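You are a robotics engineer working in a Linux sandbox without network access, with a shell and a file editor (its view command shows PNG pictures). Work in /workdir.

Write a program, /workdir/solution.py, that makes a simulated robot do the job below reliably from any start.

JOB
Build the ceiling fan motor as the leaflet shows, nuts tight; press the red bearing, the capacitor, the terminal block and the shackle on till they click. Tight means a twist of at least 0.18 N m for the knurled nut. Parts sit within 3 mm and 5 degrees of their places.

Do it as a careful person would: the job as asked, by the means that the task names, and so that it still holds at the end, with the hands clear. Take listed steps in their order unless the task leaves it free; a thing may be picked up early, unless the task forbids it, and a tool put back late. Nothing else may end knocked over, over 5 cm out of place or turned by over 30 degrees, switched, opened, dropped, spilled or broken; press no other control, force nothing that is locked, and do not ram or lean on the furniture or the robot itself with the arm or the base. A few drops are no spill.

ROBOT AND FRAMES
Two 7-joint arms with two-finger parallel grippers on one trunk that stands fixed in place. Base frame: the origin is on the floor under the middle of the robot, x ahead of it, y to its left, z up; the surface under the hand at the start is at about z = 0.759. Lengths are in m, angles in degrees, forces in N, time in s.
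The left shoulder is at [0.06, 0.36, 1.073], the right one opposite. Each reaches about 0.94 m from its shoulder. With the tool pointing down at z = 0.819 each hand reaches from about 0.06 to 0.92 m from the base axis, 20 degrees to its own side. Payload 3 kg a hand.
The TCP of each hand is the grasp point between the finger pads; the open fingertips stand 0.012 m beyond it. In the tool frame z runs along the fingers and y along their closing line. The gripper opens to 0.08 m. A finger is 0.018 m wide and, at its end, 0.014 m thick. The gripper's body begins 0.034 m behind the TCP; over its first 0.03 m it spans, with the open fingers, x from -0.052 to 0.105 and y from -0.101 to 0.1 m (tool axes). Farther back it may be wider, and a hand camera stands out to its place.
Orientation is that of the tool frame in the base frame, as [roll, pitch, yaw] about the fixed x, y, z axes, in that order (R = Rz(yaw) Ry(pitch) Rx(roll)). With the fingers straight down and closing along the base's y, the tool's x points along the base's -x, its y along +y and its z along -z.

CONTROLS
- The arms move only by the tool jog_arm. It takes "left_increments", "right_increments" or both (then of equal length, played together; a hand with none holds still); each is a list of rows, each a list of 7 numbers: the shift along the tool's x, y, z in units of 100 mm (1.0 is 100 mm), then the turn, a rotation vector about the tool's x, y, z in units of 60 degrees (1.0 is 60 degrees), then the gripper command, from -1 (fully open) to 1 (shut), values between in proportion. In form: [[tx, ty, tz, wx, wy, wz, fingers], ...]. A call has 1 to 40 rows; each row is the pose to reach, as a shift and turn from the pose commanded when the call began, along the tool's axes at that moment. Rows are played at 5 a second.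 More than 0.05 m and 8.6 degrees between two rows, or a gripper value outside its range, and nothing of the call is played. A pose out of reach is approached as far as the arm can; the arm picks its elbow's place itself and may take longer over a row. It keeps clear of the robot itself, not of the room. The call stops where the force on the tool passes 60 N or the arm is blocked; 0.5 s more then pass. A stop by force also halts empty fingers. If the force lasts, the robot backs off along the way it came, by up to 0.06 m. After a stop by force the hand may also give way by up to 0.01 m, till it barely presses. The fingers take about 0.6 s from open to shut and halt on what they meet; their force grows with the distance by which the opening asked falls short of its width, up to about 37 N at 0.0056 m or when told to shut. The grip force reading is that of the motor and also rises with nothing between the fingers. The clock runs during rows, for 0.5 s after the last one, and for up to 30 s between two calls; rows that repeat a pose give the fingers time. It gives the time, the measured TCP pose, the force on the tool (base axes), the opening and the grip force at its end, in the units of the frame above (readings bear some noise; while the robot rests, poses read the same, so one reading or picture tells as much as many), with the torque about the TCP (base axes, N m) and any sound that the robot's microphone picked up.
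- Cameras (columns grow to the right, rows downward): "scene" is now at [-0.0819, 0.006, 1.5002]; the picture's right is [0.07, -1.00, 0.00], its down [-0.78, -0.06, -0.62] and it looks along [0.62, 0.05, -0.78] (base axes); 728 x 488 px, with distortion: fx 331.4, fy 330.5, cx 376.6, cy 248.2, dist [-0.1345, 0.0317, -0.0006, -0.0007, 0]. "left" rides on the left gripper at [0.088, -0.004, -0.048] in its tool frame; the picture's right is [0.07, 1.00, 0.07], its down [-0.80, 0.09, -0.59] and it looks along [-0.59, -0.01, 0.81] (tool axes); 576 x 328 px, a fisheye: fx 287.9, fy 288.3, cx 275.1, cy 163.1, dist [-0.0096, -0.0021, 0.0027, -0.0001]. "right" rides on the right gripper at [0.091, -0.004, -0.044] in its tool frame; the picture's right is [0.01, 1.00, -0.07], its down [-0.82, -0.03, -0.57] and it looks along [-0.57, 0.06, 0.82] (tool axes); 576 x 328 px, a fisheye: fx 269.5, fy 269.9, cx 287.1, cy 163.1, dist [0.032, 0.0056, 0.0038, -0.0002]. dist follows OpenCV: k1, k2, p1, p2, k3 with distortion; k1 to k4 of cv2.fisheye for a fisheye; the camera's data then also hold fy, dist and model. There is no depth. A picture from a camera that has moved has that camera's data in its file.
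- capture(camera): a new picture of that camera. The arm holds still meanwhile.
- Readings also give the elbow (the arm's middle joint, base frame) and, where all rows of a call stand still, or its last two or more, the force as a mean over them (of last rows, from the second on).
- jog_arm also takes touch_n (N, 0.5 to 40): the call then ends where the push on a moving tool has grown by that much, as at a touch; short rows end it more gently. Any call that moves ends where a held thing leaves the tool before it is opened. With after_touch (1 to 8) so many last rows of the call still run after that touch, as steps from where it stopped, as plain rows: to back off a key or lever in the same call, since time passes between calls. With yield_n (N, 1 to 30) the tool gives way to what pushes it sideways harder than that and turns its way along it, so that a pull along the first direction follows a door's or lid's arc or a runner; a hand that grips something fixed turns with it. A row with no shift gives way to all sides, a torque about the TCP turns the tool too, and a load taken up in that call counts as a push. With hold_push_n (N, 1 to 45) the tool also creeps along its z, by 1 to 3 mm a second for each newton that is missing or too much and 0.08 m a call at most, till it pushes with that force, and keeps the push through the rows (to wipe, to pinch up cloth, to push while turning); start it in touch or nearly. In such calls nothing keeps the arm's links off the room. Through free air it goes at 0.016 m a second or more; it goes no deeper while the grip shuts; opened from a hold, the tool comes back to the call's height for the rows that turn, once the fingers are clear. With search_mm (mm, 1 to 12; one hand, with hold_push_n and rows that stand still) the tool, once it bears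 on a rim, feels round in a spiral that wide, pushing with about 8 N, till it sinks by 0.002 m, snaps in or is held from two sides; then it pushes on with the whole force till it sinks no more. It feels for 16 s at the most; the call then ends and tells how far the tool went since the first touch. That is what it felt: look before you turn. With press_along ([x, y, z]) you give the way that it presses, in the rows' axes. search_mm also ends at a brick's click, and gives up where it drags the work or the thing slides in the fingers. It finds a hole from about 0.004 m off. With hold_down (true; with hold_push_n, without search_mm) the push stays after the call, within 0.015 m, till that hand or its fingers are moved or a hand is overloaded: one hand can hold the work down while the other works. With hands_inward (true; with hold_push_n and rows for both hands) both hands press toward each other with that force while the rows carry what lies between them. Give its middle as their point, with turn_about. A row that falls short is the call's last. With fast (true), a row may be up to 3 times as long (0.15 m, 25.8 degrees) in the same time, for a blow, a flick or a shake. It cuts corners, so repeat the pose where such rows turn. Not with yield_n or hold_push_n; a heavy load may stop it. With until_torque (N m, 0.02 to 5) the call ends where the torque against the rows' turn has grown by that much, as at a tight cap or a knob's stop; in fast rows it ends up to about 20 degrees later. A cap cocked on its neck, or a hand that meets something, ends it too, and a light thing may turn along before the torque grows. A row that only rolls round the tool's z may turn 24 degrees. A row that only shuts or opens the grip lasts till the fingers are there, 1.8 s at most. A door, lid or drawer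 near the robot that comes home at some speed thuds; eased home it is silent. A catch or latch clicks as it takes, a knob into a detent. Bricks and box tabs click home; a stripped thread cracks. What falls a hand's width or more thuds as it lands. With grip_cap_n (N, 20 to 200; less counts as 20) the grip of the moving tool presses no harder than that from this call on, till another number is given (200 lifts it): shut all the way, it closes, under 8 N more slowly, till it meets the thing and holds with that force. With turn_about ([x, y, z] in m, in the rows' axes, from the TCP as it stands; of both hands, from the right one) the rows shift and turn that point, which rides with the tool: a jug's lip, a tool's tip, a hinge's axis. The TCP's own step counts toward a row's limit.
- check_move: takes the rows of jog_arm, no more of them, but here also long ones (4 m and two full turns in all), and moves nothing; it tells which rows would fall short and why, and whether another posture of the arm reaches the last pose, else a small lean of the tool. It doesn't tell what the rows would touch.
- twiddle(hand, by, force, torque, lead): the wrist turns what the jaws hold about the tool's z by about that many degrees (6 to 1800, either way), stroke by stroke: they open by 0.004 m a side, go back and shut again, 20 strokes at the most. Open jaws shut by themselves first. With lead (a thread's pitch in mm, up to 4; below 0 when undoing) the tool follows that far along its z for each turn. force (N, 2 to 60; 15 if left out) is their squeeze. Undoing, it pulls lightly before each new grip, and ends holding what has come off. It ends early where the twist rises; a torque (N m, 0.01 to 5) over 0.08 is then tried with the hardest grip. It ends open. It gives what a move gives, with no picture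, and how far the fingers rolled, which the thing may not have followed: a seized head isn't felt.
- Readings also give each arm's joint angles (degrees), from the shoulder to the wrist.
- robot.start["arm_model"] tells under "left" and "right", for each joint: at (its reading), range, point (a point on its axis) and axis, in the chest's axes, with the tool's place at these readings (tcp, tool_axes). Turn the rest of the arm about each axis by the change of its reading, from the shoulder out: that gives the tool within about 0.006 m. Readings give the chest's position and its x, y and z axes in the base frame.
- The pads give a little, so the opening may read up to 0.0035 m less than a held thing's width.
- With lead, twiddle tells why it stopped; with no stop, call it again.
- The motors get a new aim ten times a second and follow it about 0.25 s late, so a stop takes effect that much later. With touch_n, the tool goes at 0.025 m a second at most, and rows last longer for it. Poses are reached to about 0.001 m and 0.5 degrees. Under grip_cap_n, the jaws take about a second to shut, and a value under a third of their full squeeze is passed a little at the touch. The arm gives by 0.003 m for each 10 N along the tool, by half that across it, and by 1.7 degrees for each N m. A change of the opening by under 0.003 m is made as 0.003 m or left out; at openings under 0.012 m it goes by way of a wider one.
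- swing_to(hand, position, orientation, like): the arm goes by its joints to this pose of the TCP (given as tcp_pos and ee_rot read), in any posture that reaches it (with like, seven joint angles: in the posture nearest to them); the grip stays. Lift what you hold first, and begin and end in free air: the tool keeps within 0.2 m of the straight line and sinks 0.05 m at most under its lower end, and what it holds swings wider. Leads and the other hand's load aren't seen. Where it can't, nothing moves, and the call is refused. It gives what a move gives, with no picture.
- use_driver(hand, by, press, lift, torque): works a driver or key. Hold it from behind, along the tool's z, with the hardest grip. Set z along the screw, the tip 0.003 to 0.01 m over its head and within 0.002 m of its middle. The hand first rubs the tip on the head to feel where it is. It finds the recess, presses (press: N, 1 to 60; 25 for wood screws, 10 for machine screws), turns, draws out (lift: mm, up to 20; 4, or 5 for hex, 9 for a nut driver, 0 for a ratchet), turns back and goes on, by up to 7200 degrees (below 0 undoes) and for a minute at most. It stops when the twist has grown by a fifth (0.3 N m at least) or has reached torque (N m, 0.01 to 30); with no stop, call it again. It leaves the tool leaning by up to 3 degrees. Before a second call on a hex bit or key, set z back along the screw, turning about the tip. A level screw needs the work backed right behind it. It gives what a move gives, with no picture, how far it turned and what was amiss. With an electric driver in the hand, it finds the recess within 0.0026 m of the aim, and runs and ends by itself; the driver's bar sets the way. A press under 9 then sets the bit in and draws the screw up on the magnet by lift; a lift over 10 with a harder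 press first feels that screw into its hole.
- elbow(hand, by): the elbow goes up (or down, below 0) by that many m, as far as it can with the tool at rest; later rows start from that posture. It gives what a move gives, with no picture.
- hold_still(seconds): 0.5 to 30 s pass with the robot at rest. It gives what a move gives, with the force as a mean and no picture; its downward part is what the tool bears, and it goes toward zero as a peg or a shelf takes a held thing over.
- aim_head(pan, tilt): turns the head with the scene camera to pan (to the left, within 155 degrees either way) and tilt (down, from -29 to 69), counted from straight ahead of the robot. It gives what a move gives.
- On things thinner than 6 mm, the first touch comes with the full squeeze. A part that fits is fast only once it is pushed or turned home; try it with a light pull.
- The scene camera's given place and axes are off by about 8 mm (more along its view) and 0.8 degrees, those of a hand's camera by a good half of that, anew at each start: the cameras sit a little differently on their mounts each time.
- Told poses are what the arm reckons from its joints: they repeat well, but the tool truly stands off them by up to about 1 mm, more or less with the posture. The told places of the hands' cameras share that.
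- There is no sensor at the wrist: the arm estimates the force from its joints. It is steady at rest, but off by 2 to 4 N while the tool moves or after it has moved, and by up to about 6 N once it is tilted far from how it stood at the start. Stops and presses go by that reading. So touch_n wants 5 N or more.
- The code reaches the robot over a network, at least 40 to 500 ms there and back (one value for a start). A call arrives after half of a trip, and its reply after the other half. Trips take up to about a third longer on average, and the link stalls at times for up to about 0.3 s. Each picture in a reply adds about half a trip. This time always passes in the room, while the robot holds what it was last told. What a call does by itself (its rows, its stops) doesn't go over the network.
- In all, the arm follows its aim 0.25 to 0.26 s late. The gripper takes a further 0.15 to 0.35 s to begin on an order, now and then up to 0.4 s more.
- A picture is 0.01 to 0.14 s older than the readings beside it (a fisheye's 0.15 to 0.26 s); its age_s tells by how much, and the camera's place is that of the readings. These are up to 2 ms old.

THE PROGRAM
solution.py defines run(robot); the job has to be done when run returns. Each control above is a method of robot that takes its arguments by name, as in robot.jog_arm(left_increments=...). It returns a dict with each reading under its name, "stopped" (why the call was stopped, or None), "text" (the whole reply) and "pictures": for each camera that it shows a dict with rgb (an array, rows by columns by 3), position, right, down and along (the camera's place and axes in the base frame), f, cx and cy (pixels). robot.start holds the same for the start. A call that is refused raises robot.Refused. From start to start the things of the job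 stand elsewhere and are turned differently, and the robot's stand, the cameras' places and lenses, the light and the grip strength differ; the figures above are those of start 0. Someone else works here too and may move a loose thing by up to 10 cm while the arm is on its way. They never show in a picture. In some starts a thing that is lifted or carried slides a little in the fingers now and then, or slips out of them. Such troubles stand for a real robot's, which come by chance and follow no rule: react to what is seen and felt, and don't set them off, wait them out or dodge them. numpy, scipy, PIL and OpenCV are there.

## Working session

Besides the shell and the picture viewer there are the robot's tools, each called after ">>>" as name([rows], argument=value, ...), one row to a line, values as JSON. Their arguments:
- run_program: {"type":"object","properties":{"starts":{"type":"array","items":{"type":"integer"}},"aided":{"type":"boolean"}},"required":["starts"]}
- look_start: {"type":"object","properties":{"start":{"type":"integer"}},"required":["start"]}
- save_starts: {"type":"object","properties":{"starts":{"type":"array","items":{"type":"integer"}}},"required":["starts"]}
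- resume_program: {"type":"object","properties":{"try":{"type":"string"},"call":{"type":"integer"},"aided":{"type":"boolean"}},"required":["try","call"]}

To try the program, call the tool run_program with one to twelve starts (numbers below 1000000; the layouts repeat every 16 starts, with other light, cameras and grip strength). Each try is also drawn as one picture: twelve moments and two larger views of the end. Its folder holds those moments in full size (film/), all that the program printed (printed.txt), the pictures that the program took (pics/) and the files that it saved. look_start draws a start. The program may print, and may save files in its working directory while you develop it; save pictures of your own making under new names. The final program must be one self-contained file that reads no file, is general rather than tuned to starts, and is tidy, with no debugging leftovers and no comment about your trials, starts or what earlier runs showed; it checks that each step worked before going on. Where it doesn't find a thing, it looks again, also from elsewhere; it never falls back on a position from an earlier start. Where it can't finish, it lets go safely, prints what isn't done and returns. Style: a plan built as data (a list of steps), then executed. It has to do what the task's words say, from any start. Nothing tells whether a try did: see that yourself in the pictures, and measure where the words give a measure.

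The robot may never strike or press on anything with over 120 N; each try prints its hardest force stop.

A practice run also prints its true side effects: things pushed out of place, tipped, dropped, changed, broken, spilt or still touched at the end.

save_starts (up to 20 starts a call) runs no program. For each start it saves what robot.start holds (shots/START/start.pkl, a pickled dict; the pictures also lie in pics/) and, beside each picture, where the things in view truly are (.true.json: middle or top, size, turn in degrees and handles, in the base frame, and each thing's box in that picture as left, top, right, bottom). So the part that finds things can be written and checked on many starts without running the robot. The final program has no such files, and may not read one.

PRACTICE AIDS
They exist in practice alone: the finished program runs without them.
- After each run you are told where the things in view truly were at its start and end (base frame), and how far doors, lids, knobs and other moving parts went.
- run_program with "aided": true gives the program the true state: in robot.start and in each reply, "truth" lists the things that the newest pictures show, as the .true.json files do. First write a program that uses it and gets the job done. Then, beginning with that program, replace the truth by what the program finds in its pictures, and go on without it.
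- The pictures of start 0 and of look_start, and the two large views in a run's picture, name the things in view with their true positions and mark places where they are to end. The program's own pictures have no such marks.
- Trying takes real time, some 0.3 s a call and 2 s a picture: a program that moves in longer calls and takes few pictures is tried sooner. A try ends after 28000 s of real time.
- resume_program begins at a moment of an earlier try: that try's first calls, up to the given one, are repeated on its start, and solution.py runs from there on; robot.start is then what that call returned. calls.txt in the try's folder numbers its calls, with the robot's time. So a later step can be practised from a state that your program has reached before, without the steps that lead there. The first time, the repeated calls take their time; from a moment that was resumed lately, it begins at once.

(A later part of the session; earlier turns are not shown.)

```bash
cd /workdir; cat src/e_arm.py src/g_grasp.py
```

```text
# ------------------------------------------------------------------------- arms

DOWN = np.diag([-1.0, 1.0, -1.0])  # fingers down, the camera on the robot's side
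WIDEST = 80 * MM
FINGERTIP = 12 * MM  # beyond the TCP
HALF_PAD = 9 * MM
HAND = [box((-18, 18), (-100, 100), (-40, -32.5)), box((-22, 26), (-103, 103), (-110, -40)),
        box((-54, -22), (-19, 19), (-83, -42)), tube(52, -270, -108)]


class Kinematics:
    """Forward and inverse kinematics of one arm, with its elbow kept upright."""
    FOLDED = 0.228  # the wrist stays this far from the plumb line of the shoulder

    def __init__(self, model, chest):
        self.rest = np.array(model["at"])
        self.limits = np.array(model["range"])
        self.points = chest.apply(model["point"])
        self.axes = unit(np.array(model["axis"]) @ chest.rot.T)
        self.tool = chest @ Pose(model["tcp"], Rotation.from_matrix(np.transpose(model["tool_axes"])).as_matrix())
        self.shoulder = self.points[0]

    def forward(self, angles):
        """The tool's pose, and a point and the direction of each joint's axis."""
        moved, points, axes = Pose(), [], []
        for point, axis, change in zip(self.points, self.axes, angles - self.rest):
            points.append(moved.apply(point))
            axes.append(moved.rot @ axis)
            rot = turn(axis, change)
            moved = moved @ Pose(point - rot @ point, rot)
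        return moved @ self.tool, np.array(points), np.array(axes)

    def sweep(self, first, last):
        """The tool's poses on the way from one set of joint angles to another."""
        count = int(np.abs((last - first) * (4, 4, 4, 4, 2, 2, 1)).max() / 4) + 3
        return [self.forward(angles)[0] for angles in np.linspace(first, last, count)]

    def guess(self, goal):
        """Joint angles with the arm toward a pose and the tool turned as in it."""
        sense = np.sign(self.axes[0, 2])  # the two arms mirror each other
        angles = np.array([sense * heading(goal.pos - 0.2 * goal.axis - self.shoulder), 0, 0, 125, 0, 55, 0])
        axes = self.forward(angles)[2]
        angles[4] = turn_vector(turn_onto(axes[5], unit(np.cross(sense * axes[4], goal.axis)))) @ axes[4]
        angles[5] = angle_between(sense * axes[4], goal.axis)
        tool, _, axes = self.forward(angles)
        angles[6] = turn_vector(goal.rot @ tool.rot.T) @ axes[6]
        return angles

    def solve(self, goal, margin=10):
        """Joint angles for a tool pose, or None where it cannot be reached with ease."""
        angles, free = self.guess(goal), [0, 1, 3, 4, 5, 6]
        for _ in range(30):
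            tool, points, axes = self.forward(angles)
            error = np.r_[goal.pos - tool.pos, 0.2 * cv2.Rodrigues(goal.rot @ tool.rot.T)[0].ravel()]
            if np.linalg.norm(error) < 0.3 * MM:
                angles[6] = self.limits[6].mean() + wrap(angles[6] - self.limits[6].mean())
                room = np.delete(np.minimum(angles - self.limits[:, 0], self.limits[:, 1] - angles), 3)
                unfolded = np.linalg.norm((points[4] - self.shoulder)[:2]) - self.FOLDED
                easy = min(*room, angles[3] - 40, angles[5] - 5, unfolded / MM + 8) > margin
                return angles if easy else None
            jacobian = np.c_[np.cross(axes, tool.pos - points), 0.2 * axes][free].T
            step = np.degrees(np.linalg.solve(jacobian.T @ jacobian + 1e-5 * np.eye(6), jacobian.T @ error))
            angles[free] += step * min(1, 20 / np.abs(step).max())
        return None


class Arm:
    """One arm with its gripper and hand camera."""

    def __init__(self, robot, side):
        start = robot.start
        self.robot, self.side, self.rows_name = robot, side, f"{side}_increments"
        self.inward = 1 if side == "right" else -1
        chest = Pose(start["chest position"], np.transpose(start["chest axes"]))
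        self.kinematics = Kinematics(start["arm_model"][side], chest)
        self.mount_error, self.tints, self.heard = Pose(), [], ""
        self._read(start)
        self.aim, self.opening = self.pose, WIDEST
        self.told_mount = self.pose.inverse() @ self.look().told
        camera = box((-14, 14), (-14, 14), (-31, -3)).moved(self.told_mount)
        self.body = np.vstack([solid.surface(6 * MM) for solid in (*HAND, camera)])

    def _read(self, reply):
        def reading(name):
            return np.array(reply[f"{self.side}_{name}"], float)

        self.pose = Pose(reading("tcp_pos"), Rotation.from_euler("xyz", reading("ee_rot"), degrees=True).as_matrix())
        self.force, self.torque = reading("force"), reading("wrist_torque")
        self.gap, self.angles, self.elbow = float(reading("finger_gap")), reading("joint angles"), reading("elbow")
        self.stopped = reply["stopped"]
        self.heard += " ".join(line for line in reply["text"].splitlines() if "heard" in line)
        self.reply = reply  # DEV
        log_reply(self)  # DEV

    @property
    def mount(self):
        """The camera's pose in the tool frame."""
        return self.told_mount @ self.mount_error

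    def outline(self, gap):
        """Points all over the hand at an opening, in the tool frame."""
        return np.vstack([finger_points(gap), self.body])

    def strain(self, tool):
        """A cost that grows as a tool pose departs from the arm's easiest."""
        out = tool.pos - self.kinematics.shoulder
        easiest = Pose(rot=turn(Z, heading(out) + 20 * self.inward) @ DOWN)
        return (tool.offset(easiest)[1] / 70) ** 2 + 40 * max(0.0, np.linalg.norm(out[:2]) - 0.5)

    def look(self):
        data = self.robot.capture(camera=self.side)["pictures"][self.side]
        picture = Picture(data, self.mount_error, self.pose, self.gap)
        if self.gap > 0.9 * WIDEST or not self.tints:
            self.tints.append(picture.finger_tint)
        picture.white = np.median(self.tints, axis=0)
        log_picture(self, picture, data)  # DEV
        return picture

    def _rows(self, poses, openings):
        """As many of the poses as one call takes, as its rows."""
        rows = []
        for pose, opening in zip(poses[:40], openings):
            step = self.aim.inverse() @ pose
            swing = turn_vector(step.rot)
            if np.linalg.norm(swing) > 170:
                break
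            rows.append(np.r_[step.pos * 10, swing / 60, np.clip(1 - 2 * opening / WIDEST, -1, 1)].round(3).tolist())
        return rows

    def can_follow(self, poses):
        rows = self._rows(poses[::-1][::len(poses) // 20 + 1][::-1], itertools.repeat(self.opening))
        reply = self.robot.check_move(**{self.rows_name: rows})
        if "short" in reply["text"]: log("check_move", reply["text"])  # DEV
        return "short" not in reply["text"]

    def follow(self, poses, openings=None, **options):
        """Plays poses as rows, each with its opening if these are given; tells whether all were played."""
        openings = openings or [self.opening] * len(poses)
        while poses:
            rows = self._rows(poses, openings)
            self._read(self.robot.jog_arm(**{self.rows_name: rows}, **options))
            last, self.opening = np.array(rows[-1]), openings[len(rows) - 1]
            poses, openings = poses[len(rows):], openings[len(rows):]
            self.aim = self.aim @ Pose(last[:3] / 10, turn(last[3:6], 60))
            if self.stopped or not self.aim.near(self.pose, 22 * MM, 4):
                self.aim = self.pose.shifted(-0.3 * MM * self.force[2] * Z * (self.force[2] > 5))
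                return False
        return True

    def move(self, goal, stride=40 * MM, **options):
        """Goes straight to a pose."""
        return self.follow(line(self.aim, goal, stride) + [goal], **options)

    def settle(self, goal, within=0.35 * MM):
        """Goes to a pose in free air; since the arm ends a little differently each time, until it is that close."""
        self.move(goal, 10 * MM)
        for side in spokes(7)[3 * np.arange(7) % 7]:
            miss = self.pose.pos - goal.pos
            if np.linalg.norm(miss * (1, 1, 0.4)) < within:
                break
            self.aim = self.aim.shifted(0.5 * miss)
            self.follow([goal.shifted(1.5 * MM * side)] * 2 + [goal])

    def grip(self, opening):
        self.opening = opening
        self.follow([self.aim] * 2)

    def swing(self, goal, angles):
        """Goes to a pose by the joints, into the posture of those angles; tells whether it could."""
        euler = Rotation.from_matrix(goal.rot).as_euler("xyz", degrees=True)
        try:
            self._read(self.robot.swing_to(hand=self.side, position=goal.pos.tolist(),
                                           orientation=euler.tolist(), like=angles.tolist()))
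        except self.robot.Refused:
            log("NOTE", "swing refused", sys.exc_info()[1])  # DEV
            return False
        self.aim = self.pose
        if np.abs(self.angles - angles)[[1, 3, 4, 5, 6]].max() > 8 or not self.pose.near(goal, 2 * MM, 1): log("NOTE", "swing off", (self.angles - angles) * MM, self.pose.offset(goal))  # DEV
        if self.stopped:
            raise Trouble(f"the {self.side} arm was stopped ({self.stopped})")
        return True


@lru_cache(maxsize=64)
def finger_points(gap):
    return np.vstack([solid.surface(3 * MM) for solid in finger_solids(gap)])


def line(start, goal, stride, swing=7.5):
    """Evenly spaced poses from just after start to goal."""
    shift, spin = goal.pos - start.pos, turn_vector(goal.rot @ start.rot.T)
    count = int(max(1, np.ceil(np.linalg.norm(shift) / stride), np.ceil(np.linalg.norm(spin) / swing)))
    return [start.shifted(shift * k / count).turned(turn(spin, k / count)) for k in range(1, count + 1)]


def paced(path, stride):
    """Rows along a chain of poses, about a stride apart, that begin and end gently."""
    fine = [pose for a, b in zip(path, path[1:]) for pose in line(a, b, stride / 8, 1.0)]
    rows = [path[0]]
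    for k, (pose, following) in enumerate(zip(fine, fine[1:])):
        share = min(1.0, 0.3 + min(k, len(fine) - k) / 20)
        if not rows[-1].near(following, share * stride, share * 8):
            rows.append(pose)
    return rows[1:] + [path[-1]] * 2


# ------------------------------------------------------------------------- grasps

@dataclass
class Grasp:
    """A way to hold a part: the tool's pose in the part's frame, and the width between the pads.

    grounded: whether the fingertips have to be set down on what the part lies on.
    """
    tool: Pose
    width: float
    cost: float
    grounded: bool = False


def pinches(width, low, pitches, best=0, rolls=(0,), yaws=(0,), depth=9, off_axis=0.0, cost=0):
    """Grasps across a part's axis, in millimetres. The pads reach down to low and past the axis by depth."""
    grasps, grounded = [], 0 < low < 1
    for yaw, pitch, roll in itertools.product(yaws, pitches, rolls):
        rot = turn(Z, yaw) @ turn(X, roll) @ turn(Y, pitch) @ DOWN
        pinch = np.array([0, off_axis, low + depth * abs(rot[2, 2])]) * MM + HALF_PAD * abs(rot[2, 0]) * Z
        toward_low_corner = 7 * MM * np.sign(pitch) * grounded
        tool = Pose(pinch + rot @ (toward_low_corner, 0, depth * MM - FINGERTIP), rot)
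        tool = tool.shifted(-toward_low_corner * rot[2, 0] * Z)
        grasps.append(Grasp(tool, width * MM, cost + 0.15 * abs(pitch - best) + 1.5 * abs(roll), grounded))
    return grasps


SLIGHT, STEEP = (0, 15, -15, 30, -30), (0, 15, -15, 30, -30, 45, -45, 60, -60, 75, -75, 90, -90)
GRASPS = {
    RED_BEARING: pinches(35, 4.5, STEEP[:7], depth=4),
    ROTOR: pinches(11.5, 1.5, SLIGHT[:3], yaws=(0, 180), off_axis=70.25),
    STATOR: pinches(14, 95, SLIGHT),
    SPACER: pinches(23, 2.5, STEEP[:7]),
    BLUE_BEARING: pinches(35, 2, STEEP[:7]),
    COVER: pinches(46, 21.5, (*SLIGHT, 45), best=45, yaws=range(0, 90, 15)),
    WASHER: (pinches(18, -6.3, SLIGHT[:3], depth=6) + pinches(18, -4.5, SLIGHT[:3], rolls=(4, -4), depth=5)
             + pinches(18, -3, SLIGHT[:3], rolls=(0, 4, -4, 8, -8), depth=4, cost=10)
             + pinches(18, 0.8, SLIGHT[:3], depth=1, cost=40)),
    NUT: pinches(25, 10.5, STEEP, depth=7),
    COLLAR: pinches(32, 4, STEEP[:7], depth=7),
    CARRIER: pinches(26.6, 7, SLIGHT, yaws=(0, 180), depth=7) + pinches(26.6, 12, SLIGHT, yaws=(90, 270), depth=5, cost=8),
    BLOCK: pinches(31.4, 7.5, STEEP, depth=5) + pinches(17.6, 7.5, STEEP, yaws=(90,), depth=5, cost=2),
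    CAPACITOR: pinches(27, 15, SLIGHT[:3], depth=9) + pinches(27, 26, STEEP, depth=6, cost=3),
    SHACKLE: pinches(29, 33, STEEP, yaws=(90,), depth=5) + pinches(25, 33, STEEP, depth=5, cost=4),
}

# Clearance round the hand in millimetres, the room beside each pad, and the cost of working that close.
CLOSENESS = ((6, 8.5 * MM, 0), (3, 5.5 * MM, 5), (1, 3.5 * MM, 20))


def makeshift_grasps(bench, part):
    """Ways to pinch a part however it lies, with the fingertips as low as its surroundings let them go."""
    cleared, body, grasps = bench.relief(without=part), np.vstack([solid.surface(12 * MM) for solid in HAND]), []
    skin = part.pose.apply(thinned(part.shape.fine_skin, 2000))
    lengthwise = heading(part.pose.rot[:, 0 if abs(part.pose.rot[2, 0]) < 0.3 and part.shape.period else 2])
    for yaw, pitch, aside in itertools.product(range(0, 360, 15), (*SLIGHT, 45, 52, 59), (0, -5, 5)):
        rot = turn(Z, lengthwise + yaw) @ turn(Y, pitch) @ DOWN
        across = (skin - part.middle) @ rot[:, 1]
        width = round(np.ptp(across), 3)
        if width > min(np.ptp(skin @ turn(Z, other) @ rot[:, 1]) for other in (-30, -15, 15, 30)) + 2 * MM:
            continue
        tool = Pose(part.middle + rot @ (aside * MM, (across.min() + across.max()) / 2, -4 * MM), rot)
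        fingers = np.vstack([finger_points(width), finger_points(width + 12 * MM)])
        lacks = [cleared.depth(tool.apply(fingers)).max() + 0.5 * MM, cleared.depth(tool.apply(body), 3).max() + 2 * MM]
        lack = max(0.0, *lacks)
        tool = tool.shifted(lack * Z)
        between = tool.local(skin)
        between = between[(np.abs(between[:, 0]) < HALF_PAD) & (np.abs(between[:, 2] - 3 * MM) < HALF_PAD)]
        ends = [between[side * between[:, 1] > 0.47 * width] for side in (-1, 1)]
        if width < WIDEST - 18 * MM and all(map(len, ends)):
            skew = angle_between(ends[1].mean(0) - ends[0].mean(0), Y)
            cost = 0.5 * skew + 0.1 * abs(pitch) + 0.5 * abs(aside) + lack / MM
            grasps += [Grasp(part.pose.inverse() @ tool, width, cost, grounded=lacks[0] == lack > 4 * MM)] * int(skew < 15)
    return grasps


@dataclass
class Transfer:
    """How a part gets to a goal.

    spin: the part's end pose in the goal's frame.
    rise: how far above the goal the hand has to let go.
    """
    arm: Arm
    grasp: Grasp
    opening: float
    goal: Pose
    spin: Pose
    rise: float


def within_reach(bench, arm, tool, margin=10):
    """Whether the arm gets there on its own side of the robot, with its elbow clear of the wall."""
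    angles = arm.kinematics.solve(tool, margin) if tool.pos[1] * arm.inward < 0.27 else None
    if angles is None:
        return False
    shoulder, _, _, elbow, wrist, *_ = (bench.wall_gap(point[None]) for point in arm.kinematics.forward(angles)[1])
    return elbow > min(0.13, shoulder - 0.02) and wrist > 0.09


def plan_transfer(bench, arms, part, goals, drop, shunned, makeshift=False):
    """The easiest way to take a part and let it go at most drop above one of the goals, or None.

    shunned: tool poses at which taking it has not worked.
    makeshift: whether any pinch will do, since the part only has to be moved out of a tight spot.
    """
    grasps, spins = (makeshift_grasps(bench, part), [Pose()]) if makeshift else (GRASPS[part.shape], part.shape.spins)
    crowded, cleared = bench.relief(), bench.relief(without=part)

    def for_taking(arm, grasp, tool):
        clearance = -cleared.depth(tool.apply(finger_points(grasp.width))).max() if tool.axis[2] < -0.3 else 0
        if 0 < clearance < (2.5 * MM if grasp.grounded else np.inf):
            for margin, slack, cost in CLOSENESS:
                hand = tool.apply(arm.outline(grasp.width + 2 * slack))
                if crowded.depth(hand, margin).max() < 0 and bench.wall_gap(hand) > 2 * margin * MM:
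                    repeats = sum(tool.near(other, 30 * MM, 25) for other in shunned)
                    yield cost + arm.strain(tool) + 0.03 * (180 - tool.tilt) + 6 * repeats, grasp.width + 2 * slack
                    return

    def for_leaving(arm, grasp, tool):
        hand = tool.apply(arm.outline(grasp.width + 7 * MM))
        for margin, _, cost in CLOSENESS:
            rise = max(0.0, cleared.depth(hand, margin).max())
            if rise <= drop:
                yield cost + arm.strain(tool) + 2 * rise / drop, rise
                return

    options = []
    for arm, grasp in itertools.product(arms, grasps):
        grips = [(spin, spin @ grasp.tool) for spin in spins]
        takes = [(*take, spin, part.pose @ grip) for spin, grip in grips for take in for_taking(arm, grasp, part.pose @ grip)]
        leaves = [(*leave, goal, spin, goal @ grip) for goal in goals if takes for spin, grip in grips
                  for leave in for_leaving(arm, grasp, goal @ grip)]
        for (take_cost, opening, first, start), (leave_cost, rise, goal, second, end) in itertools.product(takes, leaves):
            twist = start.offset(end)[1] * (1 if part.shape is STATOR else 0.02)
            cost = grasp.cost + take_cost + leave_cost + twist
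            options.append((cost, start, end, arm, grasp, opening, goal, first, second, rise))
    reaches, margin = lru_cache(maxsize=None)(within_reach), 2 if part.shape is WASHER else 10
    for cost, start, end, arm, grasp, opening, goal, first, second, rise in sorted(options, key=lambda option: option[0]):
        if reaches(bench, arm, start, margin) and reaches(bench, arm, end) and reaches(bench, arm, end.shifted(0.1 * Z)):
            log("plan", part.shape.name, arm.side, "cost", cost, "pitch", 180 - grasp.tool.tilt, "open", opening / MM, "yaws", start.yaw - 180, end.yaw - 180, "tilts", 180 - start.tilt, 180 - end.tilt, "rise", rise / MM)  # DEV
            return Transfer(arm, replace(grasp, tool=first @ grasp.tool), opening, goal, second @ first.inverse(), rise)
    return None
```

```bash
cd /workdir; cat src/h_shop.py src/i_hold.py
```

```text
# ------------------------------------------------------------------------- moving and looking

# Views of the housing for calibrating a camera: yaw toward the other arm, tilt and distance.
CALIBRATION_VIEWS = ((0, 0, 0.30), (0, 30, 0.22), (-55, 0, 0.19), (0, 0, 0.17),
                     (60, 25, 0.21), (110, 0, 0.18), (170, 0, 0.20), (120, 25, 0.26))
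# Points of the bench frame to look at for a view of the whole bench, and to wait at.
SURVEY_POINTS = ((-0.09, -0.03), (-0.07, -0.18), (0.1, -0.2), (0.1, -0.35), (-0.07, -0.33), (-0.07, -0.48), (0.1, -0.5),
                 (-0.07, 0.5), (0.04, 0.43), (-0.08, 0.36), (-0.09, 0.22), (0.04, 0.22), (0.04, 0.1), (-0.09, 0.08))
PARKING = {"right": (0.1, -0.38, 0.2), "left": (0.06, 0.46, 0.2)}


class Workshop:
    """The two arms at the bench. One arm works at a time while the other waits aside."""

    def __init__(self, robot):
        self.robot = robot
        self.arms = [Arm(robot, "right"), Arm(robot, "left")]
        self.bench = Bench(Pose((0.5, 0.0, 0.81)))  # straight ahead, until the housing has been seen
        self.working = None
        self.motor_seen_by = None

    def arm_for(self, point):
        return self.arms[int(self.bench.frame.local(point)[1] > 0.02)]

    def engage(self, arm):
        """Makes an arm the working one, and parks the other."""
        if self.working not in (None, arm):
            self.park(self.working)
        self.working = arm

    def park(self, arm):
        self.travel(arm, Pose(self.bench.frame.apply(PARKING[arm.side]), DOWN))

    def travel(self, arm, goal, opening=WIDEST, hold=None):
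        """Moves a hand to a pose anywhere over the bench: briskly if it is empty, else low and gently."""
        self.engage(arm)
        airspace = self.bench.airspace(without=hold and hold.part)
        if hold:
            arm.aim = arm.pose
            points = np.vstack([arm.outline(hold.grasp.width), hold.pose.apply(hold.part.shape.skin)])
        else:
            points = np.vstack([arm.body, *map(finger_points, np.linspace(arm.gap, opening, 3).round(3))])
            lack = airspace.depth(arm.pose.apply(points), 4).max() + 4 * MM
            if lack > 0:
                arm.move(arm.aim.shifted(lack * Z), 15 * MM)
            arm.opening = opening
        for way in (self.glide, self.swing) if hold else (self.swing, self.glide):
            path = way(arm, goal, points, airspace)
            if path:
                if not arm.follow(paced(path, 22 * MM if hold else 45 * MM)):
                    raise Trouble(f"the {arm.side} arm did not get through ({arm.stopped})")
                return
        raise Trouble(f"there is no way for the {arm.side} arm")

    def glide(self, arm, goal, points, airspace):
        """A path to goal that carries the points just over everything in the way, or None."""
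        first, last = (arm.kinematics.solve(pose, margin=-10) for pose in (arm.aim, goal))
        if last is None:
            return None
        path = [arm.aim, *arm.kinematics.sweep(arm.angles if first is None else first, last)[1:-1], goal]
        for k, pose in enumerate(path):
            wanted = min(4 * k, 4 * (len(path) - 1 - k), 20) * MM
            path[k] = pose.shifted(max(0.0, wanted - self.bench.wall_gap(pose.apply(points))) * self.bench.frame.rot[:, 1])
        heights = np.array([pose.pos[2] + airspace.depth(pose.apply(points), 12).max() + 12 * MM for pose in path])
        heights = np.maximum(heights, min(arm.aim.pos[2], goal.pos[2]))
        heights[[0, -1]] = np.maximum(heights[[0, -1]], (arm.aim.pos[2], goal.pos[2]))
        heights = grey_dilation(heights, structure=-10 * MM * np.maximum(np.abs(np.arange(-25, 26)) - 1, 0), mode="nearest")
        heights = np.minimum(np.maximum.accumulate(heights), np.maximum.accumulate(heights[::-1])[::-1])
        path = [arm.aim, *(pose.at_height(z) for pose, z in zip(path, heights)), goal]
        return path if arm.can_follow(path[1:]) else None

    def swing(self, arm, goal, points, airspace):
        """Rises as far as needed and swings over goal by the joints; gives the path from there, or None."""
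        over = goal
        for _ in range(4):
            angles = arm.kinematics.solve(over, margin=0)
            if angles is None:
                break
            sweep = arm.kinematics.sweep(arm.angles, angles)
            swept = np.array([pose.apply(points) for pose in sweep])
            if self.bench.wall_gap(swept).min() < 15 * MM:
                break
            lacks = airspace.depth(swept, 12).max(1) + 14 * MM
            if lacks.max() < 0:
                return arm.swing(over, angles) and [arm.aim, goal]
            lower_end = min(arm.aim.pos[2], over.pos[2])
            height = max(max(pose.pos[2], lower_end) + lack for pose, lack in zip(sweep, lacks) if lack >= 0) + 8 * MM
            over = goal.at_height(max(over.pos[2], height))
            if arm.aim.pos[2] < height and not arm.follow(paced([arm.aim, arm.aim.at_height(height)], 35 * MM)):
                break
        return None

    def view_pose(self, arm, point, yaw, tilt, distance):
        """The tool's pose at which its camera looks straight at a point."""
        rot = self.bench.frame.rot @ turn(Z, yaw) @ turn(Y, tilt) @ DOWN
        return Pose(point - rot @ arm.mount.apply(distance * Z), rot)

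    def views(self, arm, point, distance, count=2, subject=None):
        """Pictures of a point from different sides, from which nothing stands before it."""
        bench, pictures, choices = self.bench, [], []
        airspace, others = bench.airspace(), bench.relief(without=subject)
        for yaw, tilt, extra in itertools.product(range(-180, 180, 20), (-15, 0, 15, 30), (0, 0.03, 0.07, 0.12)):
            tool = self.view_pose(arm, point, yaw, tilt, distance + extra)
            hand, sight = tool.apply(arm.outline(WIDEST)), np.linspace(point, (tool @ arm.mount).pos, 60)[6:]
            if airspace.depth(hand, 12).max() < -15 * MM and bench.wall_gap(hand) > 25 * MM:
                hidden = others.depth(sight, 6).max() > 0
                choices.append((arm.strain(tool) + 150 * extra + 8 * hidden + 0.03 * abs(tilt - 15 * (count == 1))
                                + 3 * (tilt < 0), tool))

        def sameness(tool):
            return sum(max(0.0, 38 - angle_between((tool @ arm.mount).axis, p.pose.axis)) for p in pictures)

        while len(pictures) < count:
            choices.sort(key=lambda choice: choice[0] + 0.01 * choice[1].offset(arm.aim)[1] + sameness(choice[1]))
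            tool = next((tool for _, tool in choices if within_reach(bench, arm, tool)), None)
            if tool is None:
                raise Trouble("there is no free view")
            self.travel(arm, tool)
            pictures.append(arm.look())
        return pictures

    def find_housing(self, pictures, floors):
        """The housing's pose in some pictures, or None."""
        cells = grid(np.arange(0.25, 0.8, 3 * MM), np.arange(-0.3, 0.3, 3 * MM), [np.mean(floors)])[:, :, 0]
        finds = [recognise(HOUSING, spot, pictures, floors) for spot in likely_spots(HOUSING, pictures, [cells], 2)]
        score, pose = max(finds, key=lambda find: find[0], default=(0, None))
        log("housing", score)  # DEV
        if score < HOUSING.least:
            return None
        pose = steady(HOUSING, pose, pictures)
        return Pose(pose.pos, turn(Z, wrap(pose.yaw, 90)))

    def get_bearings(self):
        """Finds the housing, which sets the bench frame, and calibrates both cameras over it."""
        right, left = self.arms
        self.park(right)
        for aside in (0.0, 0.12, -0.12):
            self.travel(left, self.view_pose(left, self.bench.frame.pos + aside * Y, 0, 10, 0.3))
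            frame = self.find_housing([left.look()], self.bench.frame.pos[2] + np.array([-40, -30, -20]) * MM)
            if frame:
                frame = Pose(frame.pos)
                break
        for arm in (left, right):
            if not frame:
                raise Trouble("the lower housing is not to be seen")
            self.bench, pictures = Bench(frame), []
            for yaw, tilt, distance in CALIBRATION_VIEWS:
                tool = self.view_pose(arm, frame.pos, yaw * arm.inward, tilt, distance)
                if within_reach(self.bench, arm, tool):
                    self.travel(arm, tool)
                    pictures.append(arm.look())
            arm.mount_error = find_mount_error(pictures)
            for picture in pictures:
                picture.pose = picture.told @ arm.mount_error
            frame = self.find_housing(pictures, frame.pos[2] + np.arange(-46, -13, 4) * MM)
        if not frame:
            raise Trouble("the lower housing is not to be seen")
        self.bench = Bench(frame)

    def survey(self):
        """Pictures of the whole bench."""
        points = self.bench.frame.apply([(*point, BOARD * MM) for point in SURVEY_POINTS])
        return [self.views(self.arm_for(point), point, 0.26, count=1)[0] for point in points]

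    def seek(self, part):
        """Looks for a lost part where it was last, and then all over the bench."""
        pictures = []
        if part.last_seen is not None:
            below = np.array([*part.last_seen[:2], self.bench.floors[2]])
            pictures = self.views(self.arm_for(below), below, 0.24, count=3)
            self.bench.take_stock(pictures)
            self.bench.search(pictures)
        if pictures and not part.pose:
            self.bench.rummage(part, pictures)
        if not part.pose:
            pictures += self.survey()
            self.bench.take_stock(pictures)
            self.bench.search(pictures)
        if not part.pose:
            raise Trouble(f"the {part.shape.name} is not to be seen")

    def examine(self, part):
        """Gets the exact pose of a loose part from close pictures, and gives these."""
        for _ in range(3):
            was_at = part.middle if part.pose else part.last_seen
            if not part.pose:
                self.seek(part)
            shape, blockers = part.shape, self.bench.blockers(part.middle, part)
            pictures = self.views(self.arm_for(part.middle), part.middle, 0.12 + 0.8 * shape.radius, subject=part)
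            score, pose = reconsider(shape, part.pose, pictures, self.bench.floors, blockers)
            log("examine", shape.name, score, pose.apply(shape.middle), "tilt", pose.tilt, "yaw", pose.yaw, "change", pose.apply(shape.middle) - part.middle)  # DEV
            if not shape.period:
                pose = pose @ Pose(rot=turn(Z, heading(self.bench.frame.rot[:, 0] @ pose.rot)))
            if score > shape.least:
                self.bench.note(part, pose)
                self.bench.take_stock(pictures)
            else:
                self.bench.mirages.append(part.middle)
                part.lose(was_at)
            self.bench.search(pictures)
            if part.pose is pose:
                return pictures
        raise Trouble(f"the {part.shape.name} is not where it seemed to be")

    def watch_motor(self, arm, point, guide=HOUSING):
        """Follows the motor in close pictures of a point of its frame; steps back to find it if it has been moved."""
        bench = self.bench
        if not bench.track_motor(self.views(arm, bench.housing.pose.apply(point), 0.16), guide):
            bench.track_motor(self.views(arm, bench.housing.pose.pos, 0.28), reach=120)
            if not bench.track_motor(self.views(arm, bench.housing.pose.apply(point), 0.2), guide):
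                raise Trouble("the motor is not to be seen")
        self.motor_seen_by = arm


# ------------------------------------------------------------------------- taking and carrying

LIGHT_TOUCH, FIRM_TOUCH = 7, 20  # newtons
CATCH = 0.5 * MM  # a hole finds its pin from this far off


class Hold:
    """A part in the fingers. pose is the part's pose in the tool frame."""

    def __init__(self, shop, part, transfer):
        self.shop, self.part, self.arm, self.grasp = shop, part, transfer.arm, transfer.grasp
        self.opening = transfer.opening
        self.pose = self.grasp.tool.inverse()
        self.looks = self.origin = None

    def take(self, pictures):
        """Goes over the part, makes sure that it is still there, and grips it."""
        shop, arm, part, grasp = self.shop, self.arm, self.part, self.grasp
        tool = part.pose @ grasp.tool
        above = (shop.bench.relief().depth(tool.apply(finger_points(0)), 6).max() + 8 * MM) * Z
        shop.travel(arm, tool.shifted(above), self.opening)
        picture, blockers = arm.look(), shop.bench.blockers(part.middle, part)
        own = [p for p in (*pictures, picture) if np.array_equal(p.focal, picture.focal)]
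        pose = fit(part.shape, part.pose, own, SLIDE, COARSE[2:], blockers)
        score = match(part.shape, fit(part.shape, pose, [picture], SLIDE, FINE, blockers), [picture], blockers=blockers)[0]
        log("hover", score, pose.pos - part.pose.pos, pose.yaw - part.pose.yaw, fit(part.shape, pose, [picture], SLIDE, FINE, blockers).pos - pose.pos)  # DEV
        if score < 0.4 * part.shape.least:
            raise Trouble(f"the {part.shape.name} has moved")
        part.pose, tool = pose, pose @ grasp.tool
        arm.settle(tool.shifted(above), within=0.7 * MM)
        arm.move(tool.shifted(-3 * MM * Z * grasp.grounded), (1 if grasp.grounded else 3) * MM, touch_n=LIGHT_TOUCH)
        arrived = arm.pose.near(tool, 2.5 * MM, 2)
        if arrived and CONF.get("exact"):  # DEV
            for _ in range(6):  # DEV
                if abs(arm.pose.pos[2] - tool.pos[2]) < 0.25 * MM: break  # DEV
                arm.follow([tool.shifted(2 * MM * Z)] * 2 + [tool] * 2)  # DEV
        log("  down", arm.pose.pos - tool.pos, arm.force * MM, arm.stopped and "touch")  # DEV
        if arrived and (grasp.grounded or CONF.get("exact")):
            openings = list(np.arange(grasp.width - 3.5 * MM, self.opening, 3.5 * MM)[::-1]) + [grasp.width - 3.5 * MM] * 3
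            arm.follow([arm.pose.shifted(0.2 * MM * Z) if grasp.grounded else arm.aim] * len(openings), openings)
            log("  shut", arm.pose.pos - tool.pos, arm.force * MM, arm.gap / MM, arm.reply[arm.side + "_grip_force"])  # DEV
        if arrived and arm.gap > grasp.width - 3 * MM and not CONF.get("light"):
            arm.grip(0)
        log("gripped", arrived, arm.gap / MM, grasp.width / MM, arm.pose.pos - tool.pos)  # DEV
        if not (arrived and self.firm):
            arm.grip(self.opening)
            arm.move(tool.shifted(above), 10 * MM)
            raise Trouble(f"the fingers missed the {part.shape.name}")
        self.pose = self.pose.shifted(arm.pose.local(tool.pos) * (1, 0, 1))
        self.origin, self.looks = part.pose, arm.look().in_frame(arm.pose)
        part.lose(part.middle)

    @property
    def firm(self):
        return -4 * MM < self.arm.gap - self.grasp.width < 2.5 * MM

    @property
    def where(self):
        """The part's pose in the base frame."""
        return self.arm.pose @ self.pose

    def tool_for(self, pose):
        return pose @ self.pose.inverse()

    def check(self, picture):
        """Takes note if a picture shows that the part has slid down or turned in the fingers."""
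        slip = find_slip(self.part.shape, self.pose, self.looks, picture.in_frame(picture.tool))
        if not slip:
            raise Trouble(f"the {self.part.shape.name} has shifted in the fingers")
        self.pose = slip @ self.pose

    def carry(self, pose):
        """Lifts the part gently and brings it to a pose."""
        if self.arm.move(self.arm.aim.shifted(8 * MM * Z), 3 * MM) and self.firm:
            self.shop.travel(self.arm, self.tool_for(pose), hold=self)
        if not self.firm:
            raise Trouble(f"the {self.part.shape.name} slipped out")

    def lower(self, pose, touch=LIGHT_TOUCH):
        """Moves the part to a pose until it meets something; gives how far above the pose it then is."""
        self.arm.move(self.tool_for(pose), 1.5 * MM, touch_n=touch)
        log("lower", touch, self.where.pos - pose.pos, "F", self.arm.force * MM, self.arm.heard)  # DEV
        return (self.where.pos - pose.pos)[2]

    def feel_in(self, seat, touch, enough):
        """Lowers the part; where it meets a rim, tries the likeliest places nearby. Tells whether it got that low."""
        lever = self.part.shape.radius * np.radians(1)
        doubt = np.random.default_rng(0).standard_t(4, (3000, 3)) * (0.7, 0.7, 0.4 * bool(self.part.shape.period)) * MM
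        guesses, level = doubt, np.inf
        aim = seat
        for _ in range(20):
            short = self.lower(aim, touch)
            log("  at", self.where.pos - seat.pos)  # DEV
            if short < enough or not self.firm:
                return short < enough
            tried = np.array([*((self.where.pos + aim.pos) / 2 - seat.pos)[:2], wrap(aim.yaw - seat.yaw) * lever])
            if short < level - 4 * MM:
                guesses, level = doubt + tried / 2, short
            guesses = guesses[np.linalg.norm(guesses - tried, axis=1) > CATCH]
            x, y, arc = guesses[KDTree(guesses).query_ball_point(guesses[:300], CATCH, return_length=True).argmax()]
            aim = seat.shifted(np.array([x, y, 0])).turned(turn(Z, arc / lever))
            clear = self.tool_for(aim.shifted((short + 2.5 * MM) * Z))
            self.arm.follow([self.arm.aim.at_height(clear.pos[2])] * 2 + [clear] * 2)
        return False

    def let_go(self):
        """Takes the push off, opens, and draws the fingers up clear of the part."""
        arm = self.arm
        arm.move(arm.pose.shifted(0.3 * MM * Z), 2 * MM)
        self.part.pose, self.part.last_seen = self.where, self.where.pos
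        arm.grip(self.grasp.width + 7 * MM)
        arm.move(arm.aim.shifted(20 * MM * Z), 7 * MM)

    def put_down(self, pose):
        self.carry(pose.shifted(12 * MM * Z))
        self.lower(pose.shifted(-2 * MM * Z))
        self.let_go()

    def give_back(self):
        """After a failure, puts the part back where it lay, or notes where it fell."""
        try:
            if self.origin and not self.part.pose and self.firm:
                self.put_down(self.origin)
        finally:
            if not self.part.pose:
                self.part.lose(self.where.pos)
```

```bash
cd /workdir; cat src/j_steps.py src/m_plan.py
```

```text
# ------------------------------------------------------------------------- the kinds of step

HARDEST_PRESS = 55  # newtons
CARRIER_GIVE = 4  # the carrier tips this far when one of its ends is pressed


@dataclass
class Survey:
    """Finds the bench and the parts on it."""
    name: str

    def do(self, shop):
        shop.get_bearings()
        shop.bench.search(shop.survey())


@dataclass
class Fit:
    """Puts one part in its place.

    seat: its place in the housing's frame.
    guide: the fitted part that it goes into or onto.
    lead: how far above its seat it first meets the guide, in millimetres.
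    drop: from how far above its seat it may be let go, in millimetres.
    press_gap: the opening with which the fingertips can press on it, in millimetres.
    clicks: whether it has to be pressed until it clicks.
    touch: the push with which it is felt in, in newtons.
    """
    name: str
    shape: Shape
    seat: Pose
    guide: Shape
    lead: float
    drop: float
    press_gap: float = None
    clicks: bool = False
    touch: float = LIGHT_TOUCH
    part: Part = None
    clicked: bool = False
    shunned: list = field(default_factory=list)

    def do(self, shop):
        bench = shop.bench
        self.part = self.part or self.choose_part(bench)
        if not self.part.pose and self.shunned:
            self.inspect(shop)
        if not (self.on_guide(bench) or self.is_home(bench)):
            self.fetch(shop)
            self.inspect(shop)
        for _ in range(2):
            if self.on_guide(bench) and not self.is_home(bench):
                self.press(shop)
                self.inspect(shop)
        if not self.is_home(bench):
            raise Trouble(f"the {self.shape.name} is not home")
        self.part.seat = self.seat

    def choose_part(self, bench):
        """Of like parts, the one with the most room round it."""
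        def room(part):
            others = [p for p in bench.known(without=part) if p.shape in (HOUSING, *KIT)]
            return min(np.linalg.norm(p.middle - part.middle) - p.shape.radius for p in others) if part.pose else -1

        return max((part for part in bench.parts if part.shape is self.shape and not part.seat), key=room)

    def place(self, bench):
        """The seat in the base frame, going by where the guide was last seen."""
        guide = bench.fitted(self.guide)[0]
        pose = guide.pose @ guide.seat.inverse() @ self.seat
        return Pose(pose.apply(self.lead * MM * Z), turn(Z, pose.yaw)).at_height(bench.frame.pos[2] + self.seat.pos[2])

    def loaded_place(self, bench):
        """The seat as it stands under a push. A part that clicks keeps the slant that it then has to its guide."""
        place = self.place(bench)
        if self.guide is not CARRIER:
            return place
        outward = unit((place.pos - bench.housing.pose.pos) * (1, 1, 0))
        return place.turned(turn(np.cross(Z, outward), CARRIER_GIVE))

    def error(self, bench):
        """The part's pose in its seat's frame."""
        guide = bench.fitted(self.guide)[0]
        seat = guide.pose @ guide.seat.inverse() @ self.seat if self.guide is CARRIER else self.place(bench)
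        return seat.inverse() @ self.part.pose

    def on_guide(self, bench):
        """Whether the part is so placed that a press may bring it home."""
        if not self.part.pose or self.press_gap is None:
            return False
        error = self.error(bench)
        aside, tilt = (4 * MM, 20) if self.lead > 10 else (2.5 * MM, 8)
        return np.linalg.norm(error.pos[:2]) < aside and error.tilt < tilt and error.pos[2] < (self.lead + 0.5) * MM

    def is_home(self, bench):
        leeway = (4.5 * MM, 8) if self.guide is CARRIER else (2.5 * MM, 3.5)
        return bool(self.part.pose) and self.clicked >= self.clicks and self.error(bench).near(Pose(), *leeway)

    def fetch(self, shop):
        """Takes the part and puts it onto its guide, by way of the board if it has to be turned over."""
        bench, part = shop.bench, self.part
        for _ in range(4):
            pictures = shop.examine(part)
            direct = part.pose.tilt < 20 and plan_transfer(bench, shop.arms, part, [self.place(bench)], self.drop * MM,
                                                           self.shunned)
            transfer = direct or self.plan_detour(shop)
            if direct and shop.motor_seen_by is not transfer.arm:
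                shop.watch_motor(transfer.arm, self.seat.apply(self.lead / 2 * MM * Z), self.guide)
            self.shunned.append(part.pose @ transfer.grasp.tool)
            hold = Hold(shop, part, transfer)
            try:
                hold.take(pictures)
                if direct:
                    return self.insert(shop.bench, hold, transfer)
                hold.put_down(transfer.goal @ transfer.spin)
            finally:
                hold.give_back()
        raise Trouble(f"the {self.shape.name} would not come to lie right")

    def plan_detour(self, shop):
        """A transfer to a free spot that leaves the part upright, or on its side with its top ahead, or as it lies."""
        spot = shop.bench.free_spot(self.part)
        for rot in (np.eye(3), turn(Y, 90) @ turn(Z, 90), self.part.pose.rot):
            goals = [self.shape.lying(turn(Z, yaw) @ rot, spot) for yaw in (0, 45, -45, 90, -90)]
            transfer = plan_transfer(shop.bench, shop.arms, self.part, goals, 8 * MM, self.shunned,
                                     makeshift=rot is self.part.pose.rot)
            if transfer:
                return transfer
        raise Trouble(f"there is no way to grip the {self.shape.name}")

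    def insert(self, bench, hold, transfer):
        """Brings the held part over its guide, looks once more, feels it in and lets it go."""
        arm, lead, seat = hold.arm, self.lead * MM, self.loaded_place(bench) @ transfer.spin
        hold.carry(seat.shifted((lead + 12 * MM) * Z))
        hold.check(arm.look())
        arm.heard, hold.shop.motor_seen_by = "", None
        arm.settle(hold.tool_for(seat.shifted((lead + 3 * MM) * Z)))
        lowest, threaded = transfer.rise - 1 * MM, max(self.drop, self.lead - 4) * MM
        if not hold.feel_in(seat.shifted(lowest * Z), self.touch, threaded - lowest):
            raise Trouble(f"the {self.shape.name} did not go in")
        if self.guide is CARRIER and "snap" not in arm.heard:
            hold.lower(seat.shifted(-7 * MM * Z), FIRM_TOUCH)
        hold.let_go()
        self.clicked = "snap" in arm.heard

    def inspect(self, shop):
        """Sees how far along its guide the part has got; counts it as lost if it is not there."""
        bench, shape, part, seat = shop.bench, self.shape, self.part, self.place(shop.bench)
        midway = seat.apply(shape.middle + 0.4 * self.lead * MM * Z * (self.press_gap is not None))
        pictures = shop.views(shop.working, midway, 0.13 + 0.6 * shape.radius + 0.2 * self.lead * MM, subject=part)
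        bench.track_carrier(pictures)
        blockers, ticks = bench.blockers(seat.pos, part), np.arange(-3, 4) * MM
        heights = [self.place(bench).shifted(rise * Z) for rise in np.arange(0, self.lead + 5, 5) * MM]
        level = best_match(shape, heights, pictures, lattice(ticks, ticks, ticks[1:-1]), blockers)[1]
        level = fit(shape, level, pictures, LEVEL, COARSE if shape.period else FINE, blockers)
        slants = [level.turned(turn(axis, min(11, np.degrees(4 * MM / shape.radius))), shape.middle) for axis in spokes(8)]
        leaning = best_match(shape, [level, *slants], pictures, 1.5 * lattice(ticks, ticks, ticks), blockers)[1]
        leaning = fit(shape, leaning, pictures, FREE, COARSE, blockers)
        score, other = (match(shape, pose, pictures, blockers=blockers)[0] for pose in (level, leaning))
        part.pose = leaning if other > 1.15 * score else level
        log("inspect", score, other, self.error(bench).pos, "tilt", leaning.tilt, "yaw", self.error(bench).yaw, truth(shape, part.pose))  # DEV
        if max(score, other) < 0.7 * shape.least:
            part.lose(part.last_seen)
        seen, part.seat = part.pose, self.seat if part.pose and self.error(bench).near(Pose(), 3 * MM, 3) else None
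        shop.motor_seen_by = shop.working if bench.track_motor(pictures, self.guide) else None
        part.pose, part.seat = seen, None

    def pressing_pose(self, shop, to_go):
        """An arm, its pose with the fingertips on top of the seated part, and how far above that it has to stop.

        A part that is far up the shaft is first pressed with flat fingertips, which keep it from jamming.
        """
        bench, seat, choices = shop.bench, self.loaded_place(shop.bench), []
        relief, top = bench.relief(without=self.part), seat.apply(self.shape.height * Z)
        for arm, yaw, tilt in itertools.product(shop.arms, range(90, 450, 180 if self.shape is SHACKLE else 15), (0, 50)):
            rot = seat.rot @ turn(Z, yaw) @ turn(Y, tilt) @ DOWN
            tool = Pose(top - rot @ (-HALF_PAD * np.sign(tilt), 0, FINGERTIP), rot)
            rise = max(0.0, relief.depth(tool.apply(arm.outline(self.press_gap * MM + 6 * MM)), 3).max())
            if rise == 0 or rise < to_go - 15 * MM:
                choices.append((arm.strain(tool) + tilt + 10 * (arm is not shop.working), arm, tool, rise))
        for _, arm, tool, rise in sorted(choices, key=lambda choice: choice[0]):
            if within_reach(bench, arm, tool):
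                return arm, tool, rise and rise + 6 * MM
        raise Trouble(f"there is no room to press the {self.shape.name}")

    def press(self, shop):
        """Presses the part down with the fingertips, harder and harder until it has got there."""
        bench, top, to_go = shop.bench, self.shape.height * Z, self.error(shop.bench).pos[2]
        arm, tool, rise = self.pressing_pose(shop, to_go)
        give = self.loaded_place(bench).apply(top) - self.place(bench).apply(top)
        start = tool.shifted((to_go + 12 * MM) * Z - give)
        clear = max(0.0, bench.relief().depth(start.apply(finger_points(0)), 3).max() + 5 * MM)
        shop.travel(arm, start.shifted(clear * Z), self.press_gap * MM)
        arm.settle(start.shifted(clear * Z), within=0.7 * MM)
        unloaded, arm.heard = arm.force, ""
        arm.move(start.at_height(tool.pos[2] + rise - 3 * MM), 2 * MM, touch_n=15)
        for _ in range(80):
            load, short = arm.force - unloaded, arm.pose.pos[2] - tool.pos[2] - rise
            self.clicked |= "snap" in arm.heard
            there = self.clicked if self.clicks else short < 1 * MM and (rise or load[2] > 15)
            log("  press", load[2], short / MM, load[:2] * MM, (arm.pose.pos - tool.pos)[:2], arm.pose.axis * 10 * MM, arm.heard)  # DEV
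            if there or load[2] > HARDEST_PRESS or "limit" in str(arm.stopped):
                break
            sideways = (load - np.clip(load, -4, 4)) * (0.15 * MM, 0.15 * MM, 0)
            arm.move(arm.aim.shifted(give + sideways - np.clip(short / 3, 2 * MM, 4 * MM) * Z), 1.5 * MM)
            give = 0
        arm.move(start, 5 * MM)


@dataclass
class Tighten:
    """Runs the nuts down crosswise, so that the cover stays level, and then turns each one tight.

    run: how far the nuts have to go down, in millimetres, at one turn for each.
    twist: the torque at which a nut counts as tight, in newton metres.
    """
    name: str
    run: float
    twist: float
    turned: dict = field(default_factory=dict)

    STROKE, OPEN = 118, 34 * MM

    def do(self, shop):
        nuts = shop.bench.fitted(NUT)
        for nut in nuts:
            if self.turned.setdefault(nut, 0) < 360 * self.run - 240:
                self.run_down(shop, self.reach_round(shop, nut), nut, 360 * self.run - 240)
                self.turn_tight(shop, shop.working, nut, test=True)  # DEV
        for nut in 2 * nuts:
            arm = self.reach_round(shop, nut)
            self.run_down(shop, arm, nut, 360 * self.run + 150)
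            self.turn_tight(shop, arm, nut)

    def tool_on(self, shop, nut, angle):
        """The tool's pose on a nut, that many degrees into a stroke, with the camera facing the shaft."""
        housing = shop.bench.housing.pose
        top = housing.apply(self.seat_after(nut, angle).apply((NUT.height - 0.5 * MM) * Z))
        return Pose(top, turn(Z, heading(housing.pos - top) + self.STROKE / 2 - angle) @ DOWN)

    def seat_after(self, nut, angle):
        """A nut's place in the housing's frame once it is turned that much farther."""
        before, after = np.minimum((self.turned[nut] + np.array([0, angle])) / 360, self.run)
        return nut.seat.shifted((before - after) * MM * Z)

    def reach_round(self, shop, nut):
        """Brings open fingers round a nut; gives the arm."""
        arm = shop.arm_for(nut.middle)
        shop.watch_motor(arm, nut.seat.pos)
        tool = self.tool_on(shop, nut, 0)
        shop.travel(arm, tool.shifted(22 * MM * Z), self.OPEN)
        if not arm.move(tool, 3 * MM, touch_n=LIGHT_TOUCH):
            raise Trouble("the fingers do not get round a nut")
        arm.settle(tool)
        return arm

    def count_turn(self, shop, nut, angle):
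        nut.seat = self.seat_after(nut, angle)
        nut.pose = shop.bench.housing.pose @ nut.seat
        self.turned[nut] += angle
        shop.motor_seen_by = None

    def way_back(self, shop, nut, start):
        return [start, *line(start, self.tool_on(shop, nut, 0), 10 * MM, swing=23.8)]

    def run_down(self, shop, arm, nut, goal):
        """Makes quick strokes, a few in each call, until a nut has been turned that far."""
        while self.turned[nut] < goal:
            poses, openings = [], []
            while self.turned[nut] < goal and len(poses) < 28:
                back = self.way_back(shop, nut, poses[-1] if poses else arm.aim)
                forth = [self.tool_on(shop, nut, angle) for angle in np.linspace(0, self.STROKE, 6)]
                poses += back + forth
                openings += [self.OPEN] * len(back) + [0] * len(forth)
                self.count_turn(shop, nut, self.STROKE)
            if not arm.follow(poses, openings) or abs(arm.gap - 2 * NUT.radius) > 3.5 * MM:
                log("NOTE", "stroke", arm.stopped, arm.gap / MM)  # DEV
                arm.grip(self.OPEN)
                raise Trouble("the fingers lost a nut")
        log("run down", self.turned[nut], arm.torque[2], arm.force * MM, truth(NUT, nut.pose))  # DEV
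        arm.grip(self.OPEN)

    def turn_tight(self, shop, arm, nut, test=False):
        """Makes slow strokes until a nut resists with the twist asked."""
        for _ in range(12):
            arm.follow(self.way_back(shop, nut, arm.aim) + [self.tool_on(shop, nut, angle) for angle in (0, 5, 10)])
            arm.grip(0)
            start, holds = arm.pose, abs(arm.gap - 2 * NUT.radius) < 3.5 * MM
            stroke = [self.tool_on(shop, nut, angle) for angle in range(13, self.STROKE + 1, 3)]
            if test: stroke = stroke[:15]  # DEV
            resists = not arm.follow(stroke, until_torque=self.twist)
            log("  test" if test else "tight" if resists else "  loose", resists, self.turned[nut], start.offset(arm.pose)[1], arm.torque[2], arm.gap / MM, truth(NUT, nut.pose))  # DEV
            self.count_turn(shop, nut, start.offset(arm.pose)[1])
            arm.grip(self.OPEN)
            if test: return  # DEV
            if holds and resists:
                return
        raise Trouble("a nut does not get tight")


@dataclass
class Straighten:
    """Swings the loaded carrier, which turns freely on the shaft, back to its place by the capacitor's top."""
    name: str

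    def do(self, shop):
        capacitor = shop.bench.fitted(CAPACITOR)[0]
        arm = shop.arm_for(shop.bench.housing.pose.apply(capacitor.seat.pos))
        for allowed in (1.8, 1.8, 2.2, 3):
            shop.watch_motor(arm, capacitor.seat.pos * Z)
            swing = (shop.bench.housing.pose.inverse() @ capacitor.pose @ capacitor.seat.inverse()).yaw
            if abs(swing) < allowed:
                return
            self.swing_back(shop, arm, capacitor, swing)
        raise Trouble("the carrier does not stay straight")

    def swing_back(self, shop, arm, capacitor, swing):
        width, yaws = 2 * CAPACITOR.radius, np.linspace(swing, 0, 3 + int(abs(swing) / 3))
        grips = [capacitor.seat @ Pose(CAPACITOR.height * Z, turn(Z, yaw) @ DOWN) for yaw in (90, -90)]
        arcs = [[shop.bench.housing.pose @ Pose(rot=turn(Z, yaw)) @ grip for yaw in yaws] for grip in grips]
        arc = min(arcs, key=lambda arc: arm.strain(arc[0]) + arm.strain(arc[-1]))
        shop.travel(arm, arc[0].shifted(25 * MM * Z), width + 20 * MM)
        if not arm.move(arc[0], 3 * MM, touch_n=LIGHT_TOUCH):
            raise Trouble("the fingers do not get round the capacitor")
        arm.grip(width)
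        arm.follow(arc)
        arm.settle(arc[-1], within=0.5 * MM)
        arm.grip(width + 20 * MM)


# ------------------------------------------------------------------------- the plan

def seat_at(z, xy=(0, 0), yaw=0):
    """A place in the housing's frame, given in millimetres."""
    return Pose(np.array([*xy, z]) * MM, turn(Z, yaw))


def make_plan():
    """The leaflet's steps, in its order."""
    return [
        Survey("find the parts"),
        Fit("press in the red bearing", RED_BEARING, seat_at(-23.7), HOUSING, 4.5, 3, press_gap=0, clicks=True),
        Fit("lay in the rotor ring", ROTOR, seat_at(-7), HOUSING, 7, 9),
        Fit("stand the stator in the bearing", STATOR, seat_at(-23.4), RED_BEARING, 15.4, 6),
        Fit("slide on the brass spacer", SPACER, seat_at(7), STATOR, 89, 60, press_gap=18),
        Fit("slide on the blue bearing", BLUE_BEARING, seat_at(18), STATOR, 78, 60, press_gap=18, touch=FIRM_TOUCH),
        Fit("put on the upper cover", COVER, seat_at(2), STATOR, 94, 20),
        *(Fit(f"put on washer {k + 1}", WASHER, seat_at(8, stud), HOUSING, 17, 12, press_gap=10)
          for k, stud in enumerate(STUDS)),
        *(Fit(f"put on nut {k + 1}", NUT, seat_at(15.8, stud), HOUSING, 9.2, 4) for k, stud in enumerate(STUDS)),
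        Tighten("tighten the nuts", run=5.8, twist=0.3),
        Fit("slide on the collar", COLLAR, seat_at(40), STATOR, 56, 35, press_gap=18, touch=FIRM_TOUCH),
        Fit("slide on the carrier", CARRIER, seat_at(54, yaw=-90), STATOR, 42, 20, press_gap=18, touch=FIRM_TOUCH),
        Fit("press on the terminal block", BLOCK, seat_at(58, (0, 37.4), -90), CARRIER, 6, 4, press_gap=0, clicks=True),
        Fit("press on the capacitor", CAPACITOR, seat_at(58, (0, -35.5)), CARRIER, 6.2, 4, press_gap=0, clicks=True,
            touch=FIRM_TOUCH),
        Straighten("set the carrier straight"),
        Fit("press on the shackle", SHACKLE, seat_at(78, yaw=-90), STATOR, 18, 12, press_gap=12, clicks=True),
        Straighten("see that the carrier is still straight"),
    ]


def attempt(step, shop, tries=6):
    """Does a step, trying again after a failure; tells whether it is done."""
    tries = CONF.get("tries", tries)  # DEV
    for _ in range(tries):
        try:
            step.do(shop)
            return True
        except (Trouble, shop.robot.Refused) as trouble:
            print(f"{step.name}: {trouble}")
            log_trouble(step, trouble)  # DEV
    return False


def clear_hands(shop):
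    """Opens both hands and moves them aside."""
    for arm in sorted(shop.arms, key=lambda arm: arm is not shop.working):
        try:
            arm.grip(max(arm.opening, arm.gap + 7 * MM))
            shop.park(arm)
        except (Trouble, shop.robot.Refused) as trouble:
            print(f"The {arm.side} hand could not be parked: {trouble}")


def run(robot):
    shop, plan = Workshop(robot), make_plan()
    shop, plan = restore(shop, plan)  # DEV
    while plan and attempt(plan[0], shop):
        plan.pop(0)
        checkpoint(shop, plan)  # DEV
    clear_hands(shop)
    print("Not done: " + "; ".join(step.name for step in plan) if plan else "The motor is built.")
    summary(shop)  # DEV
```

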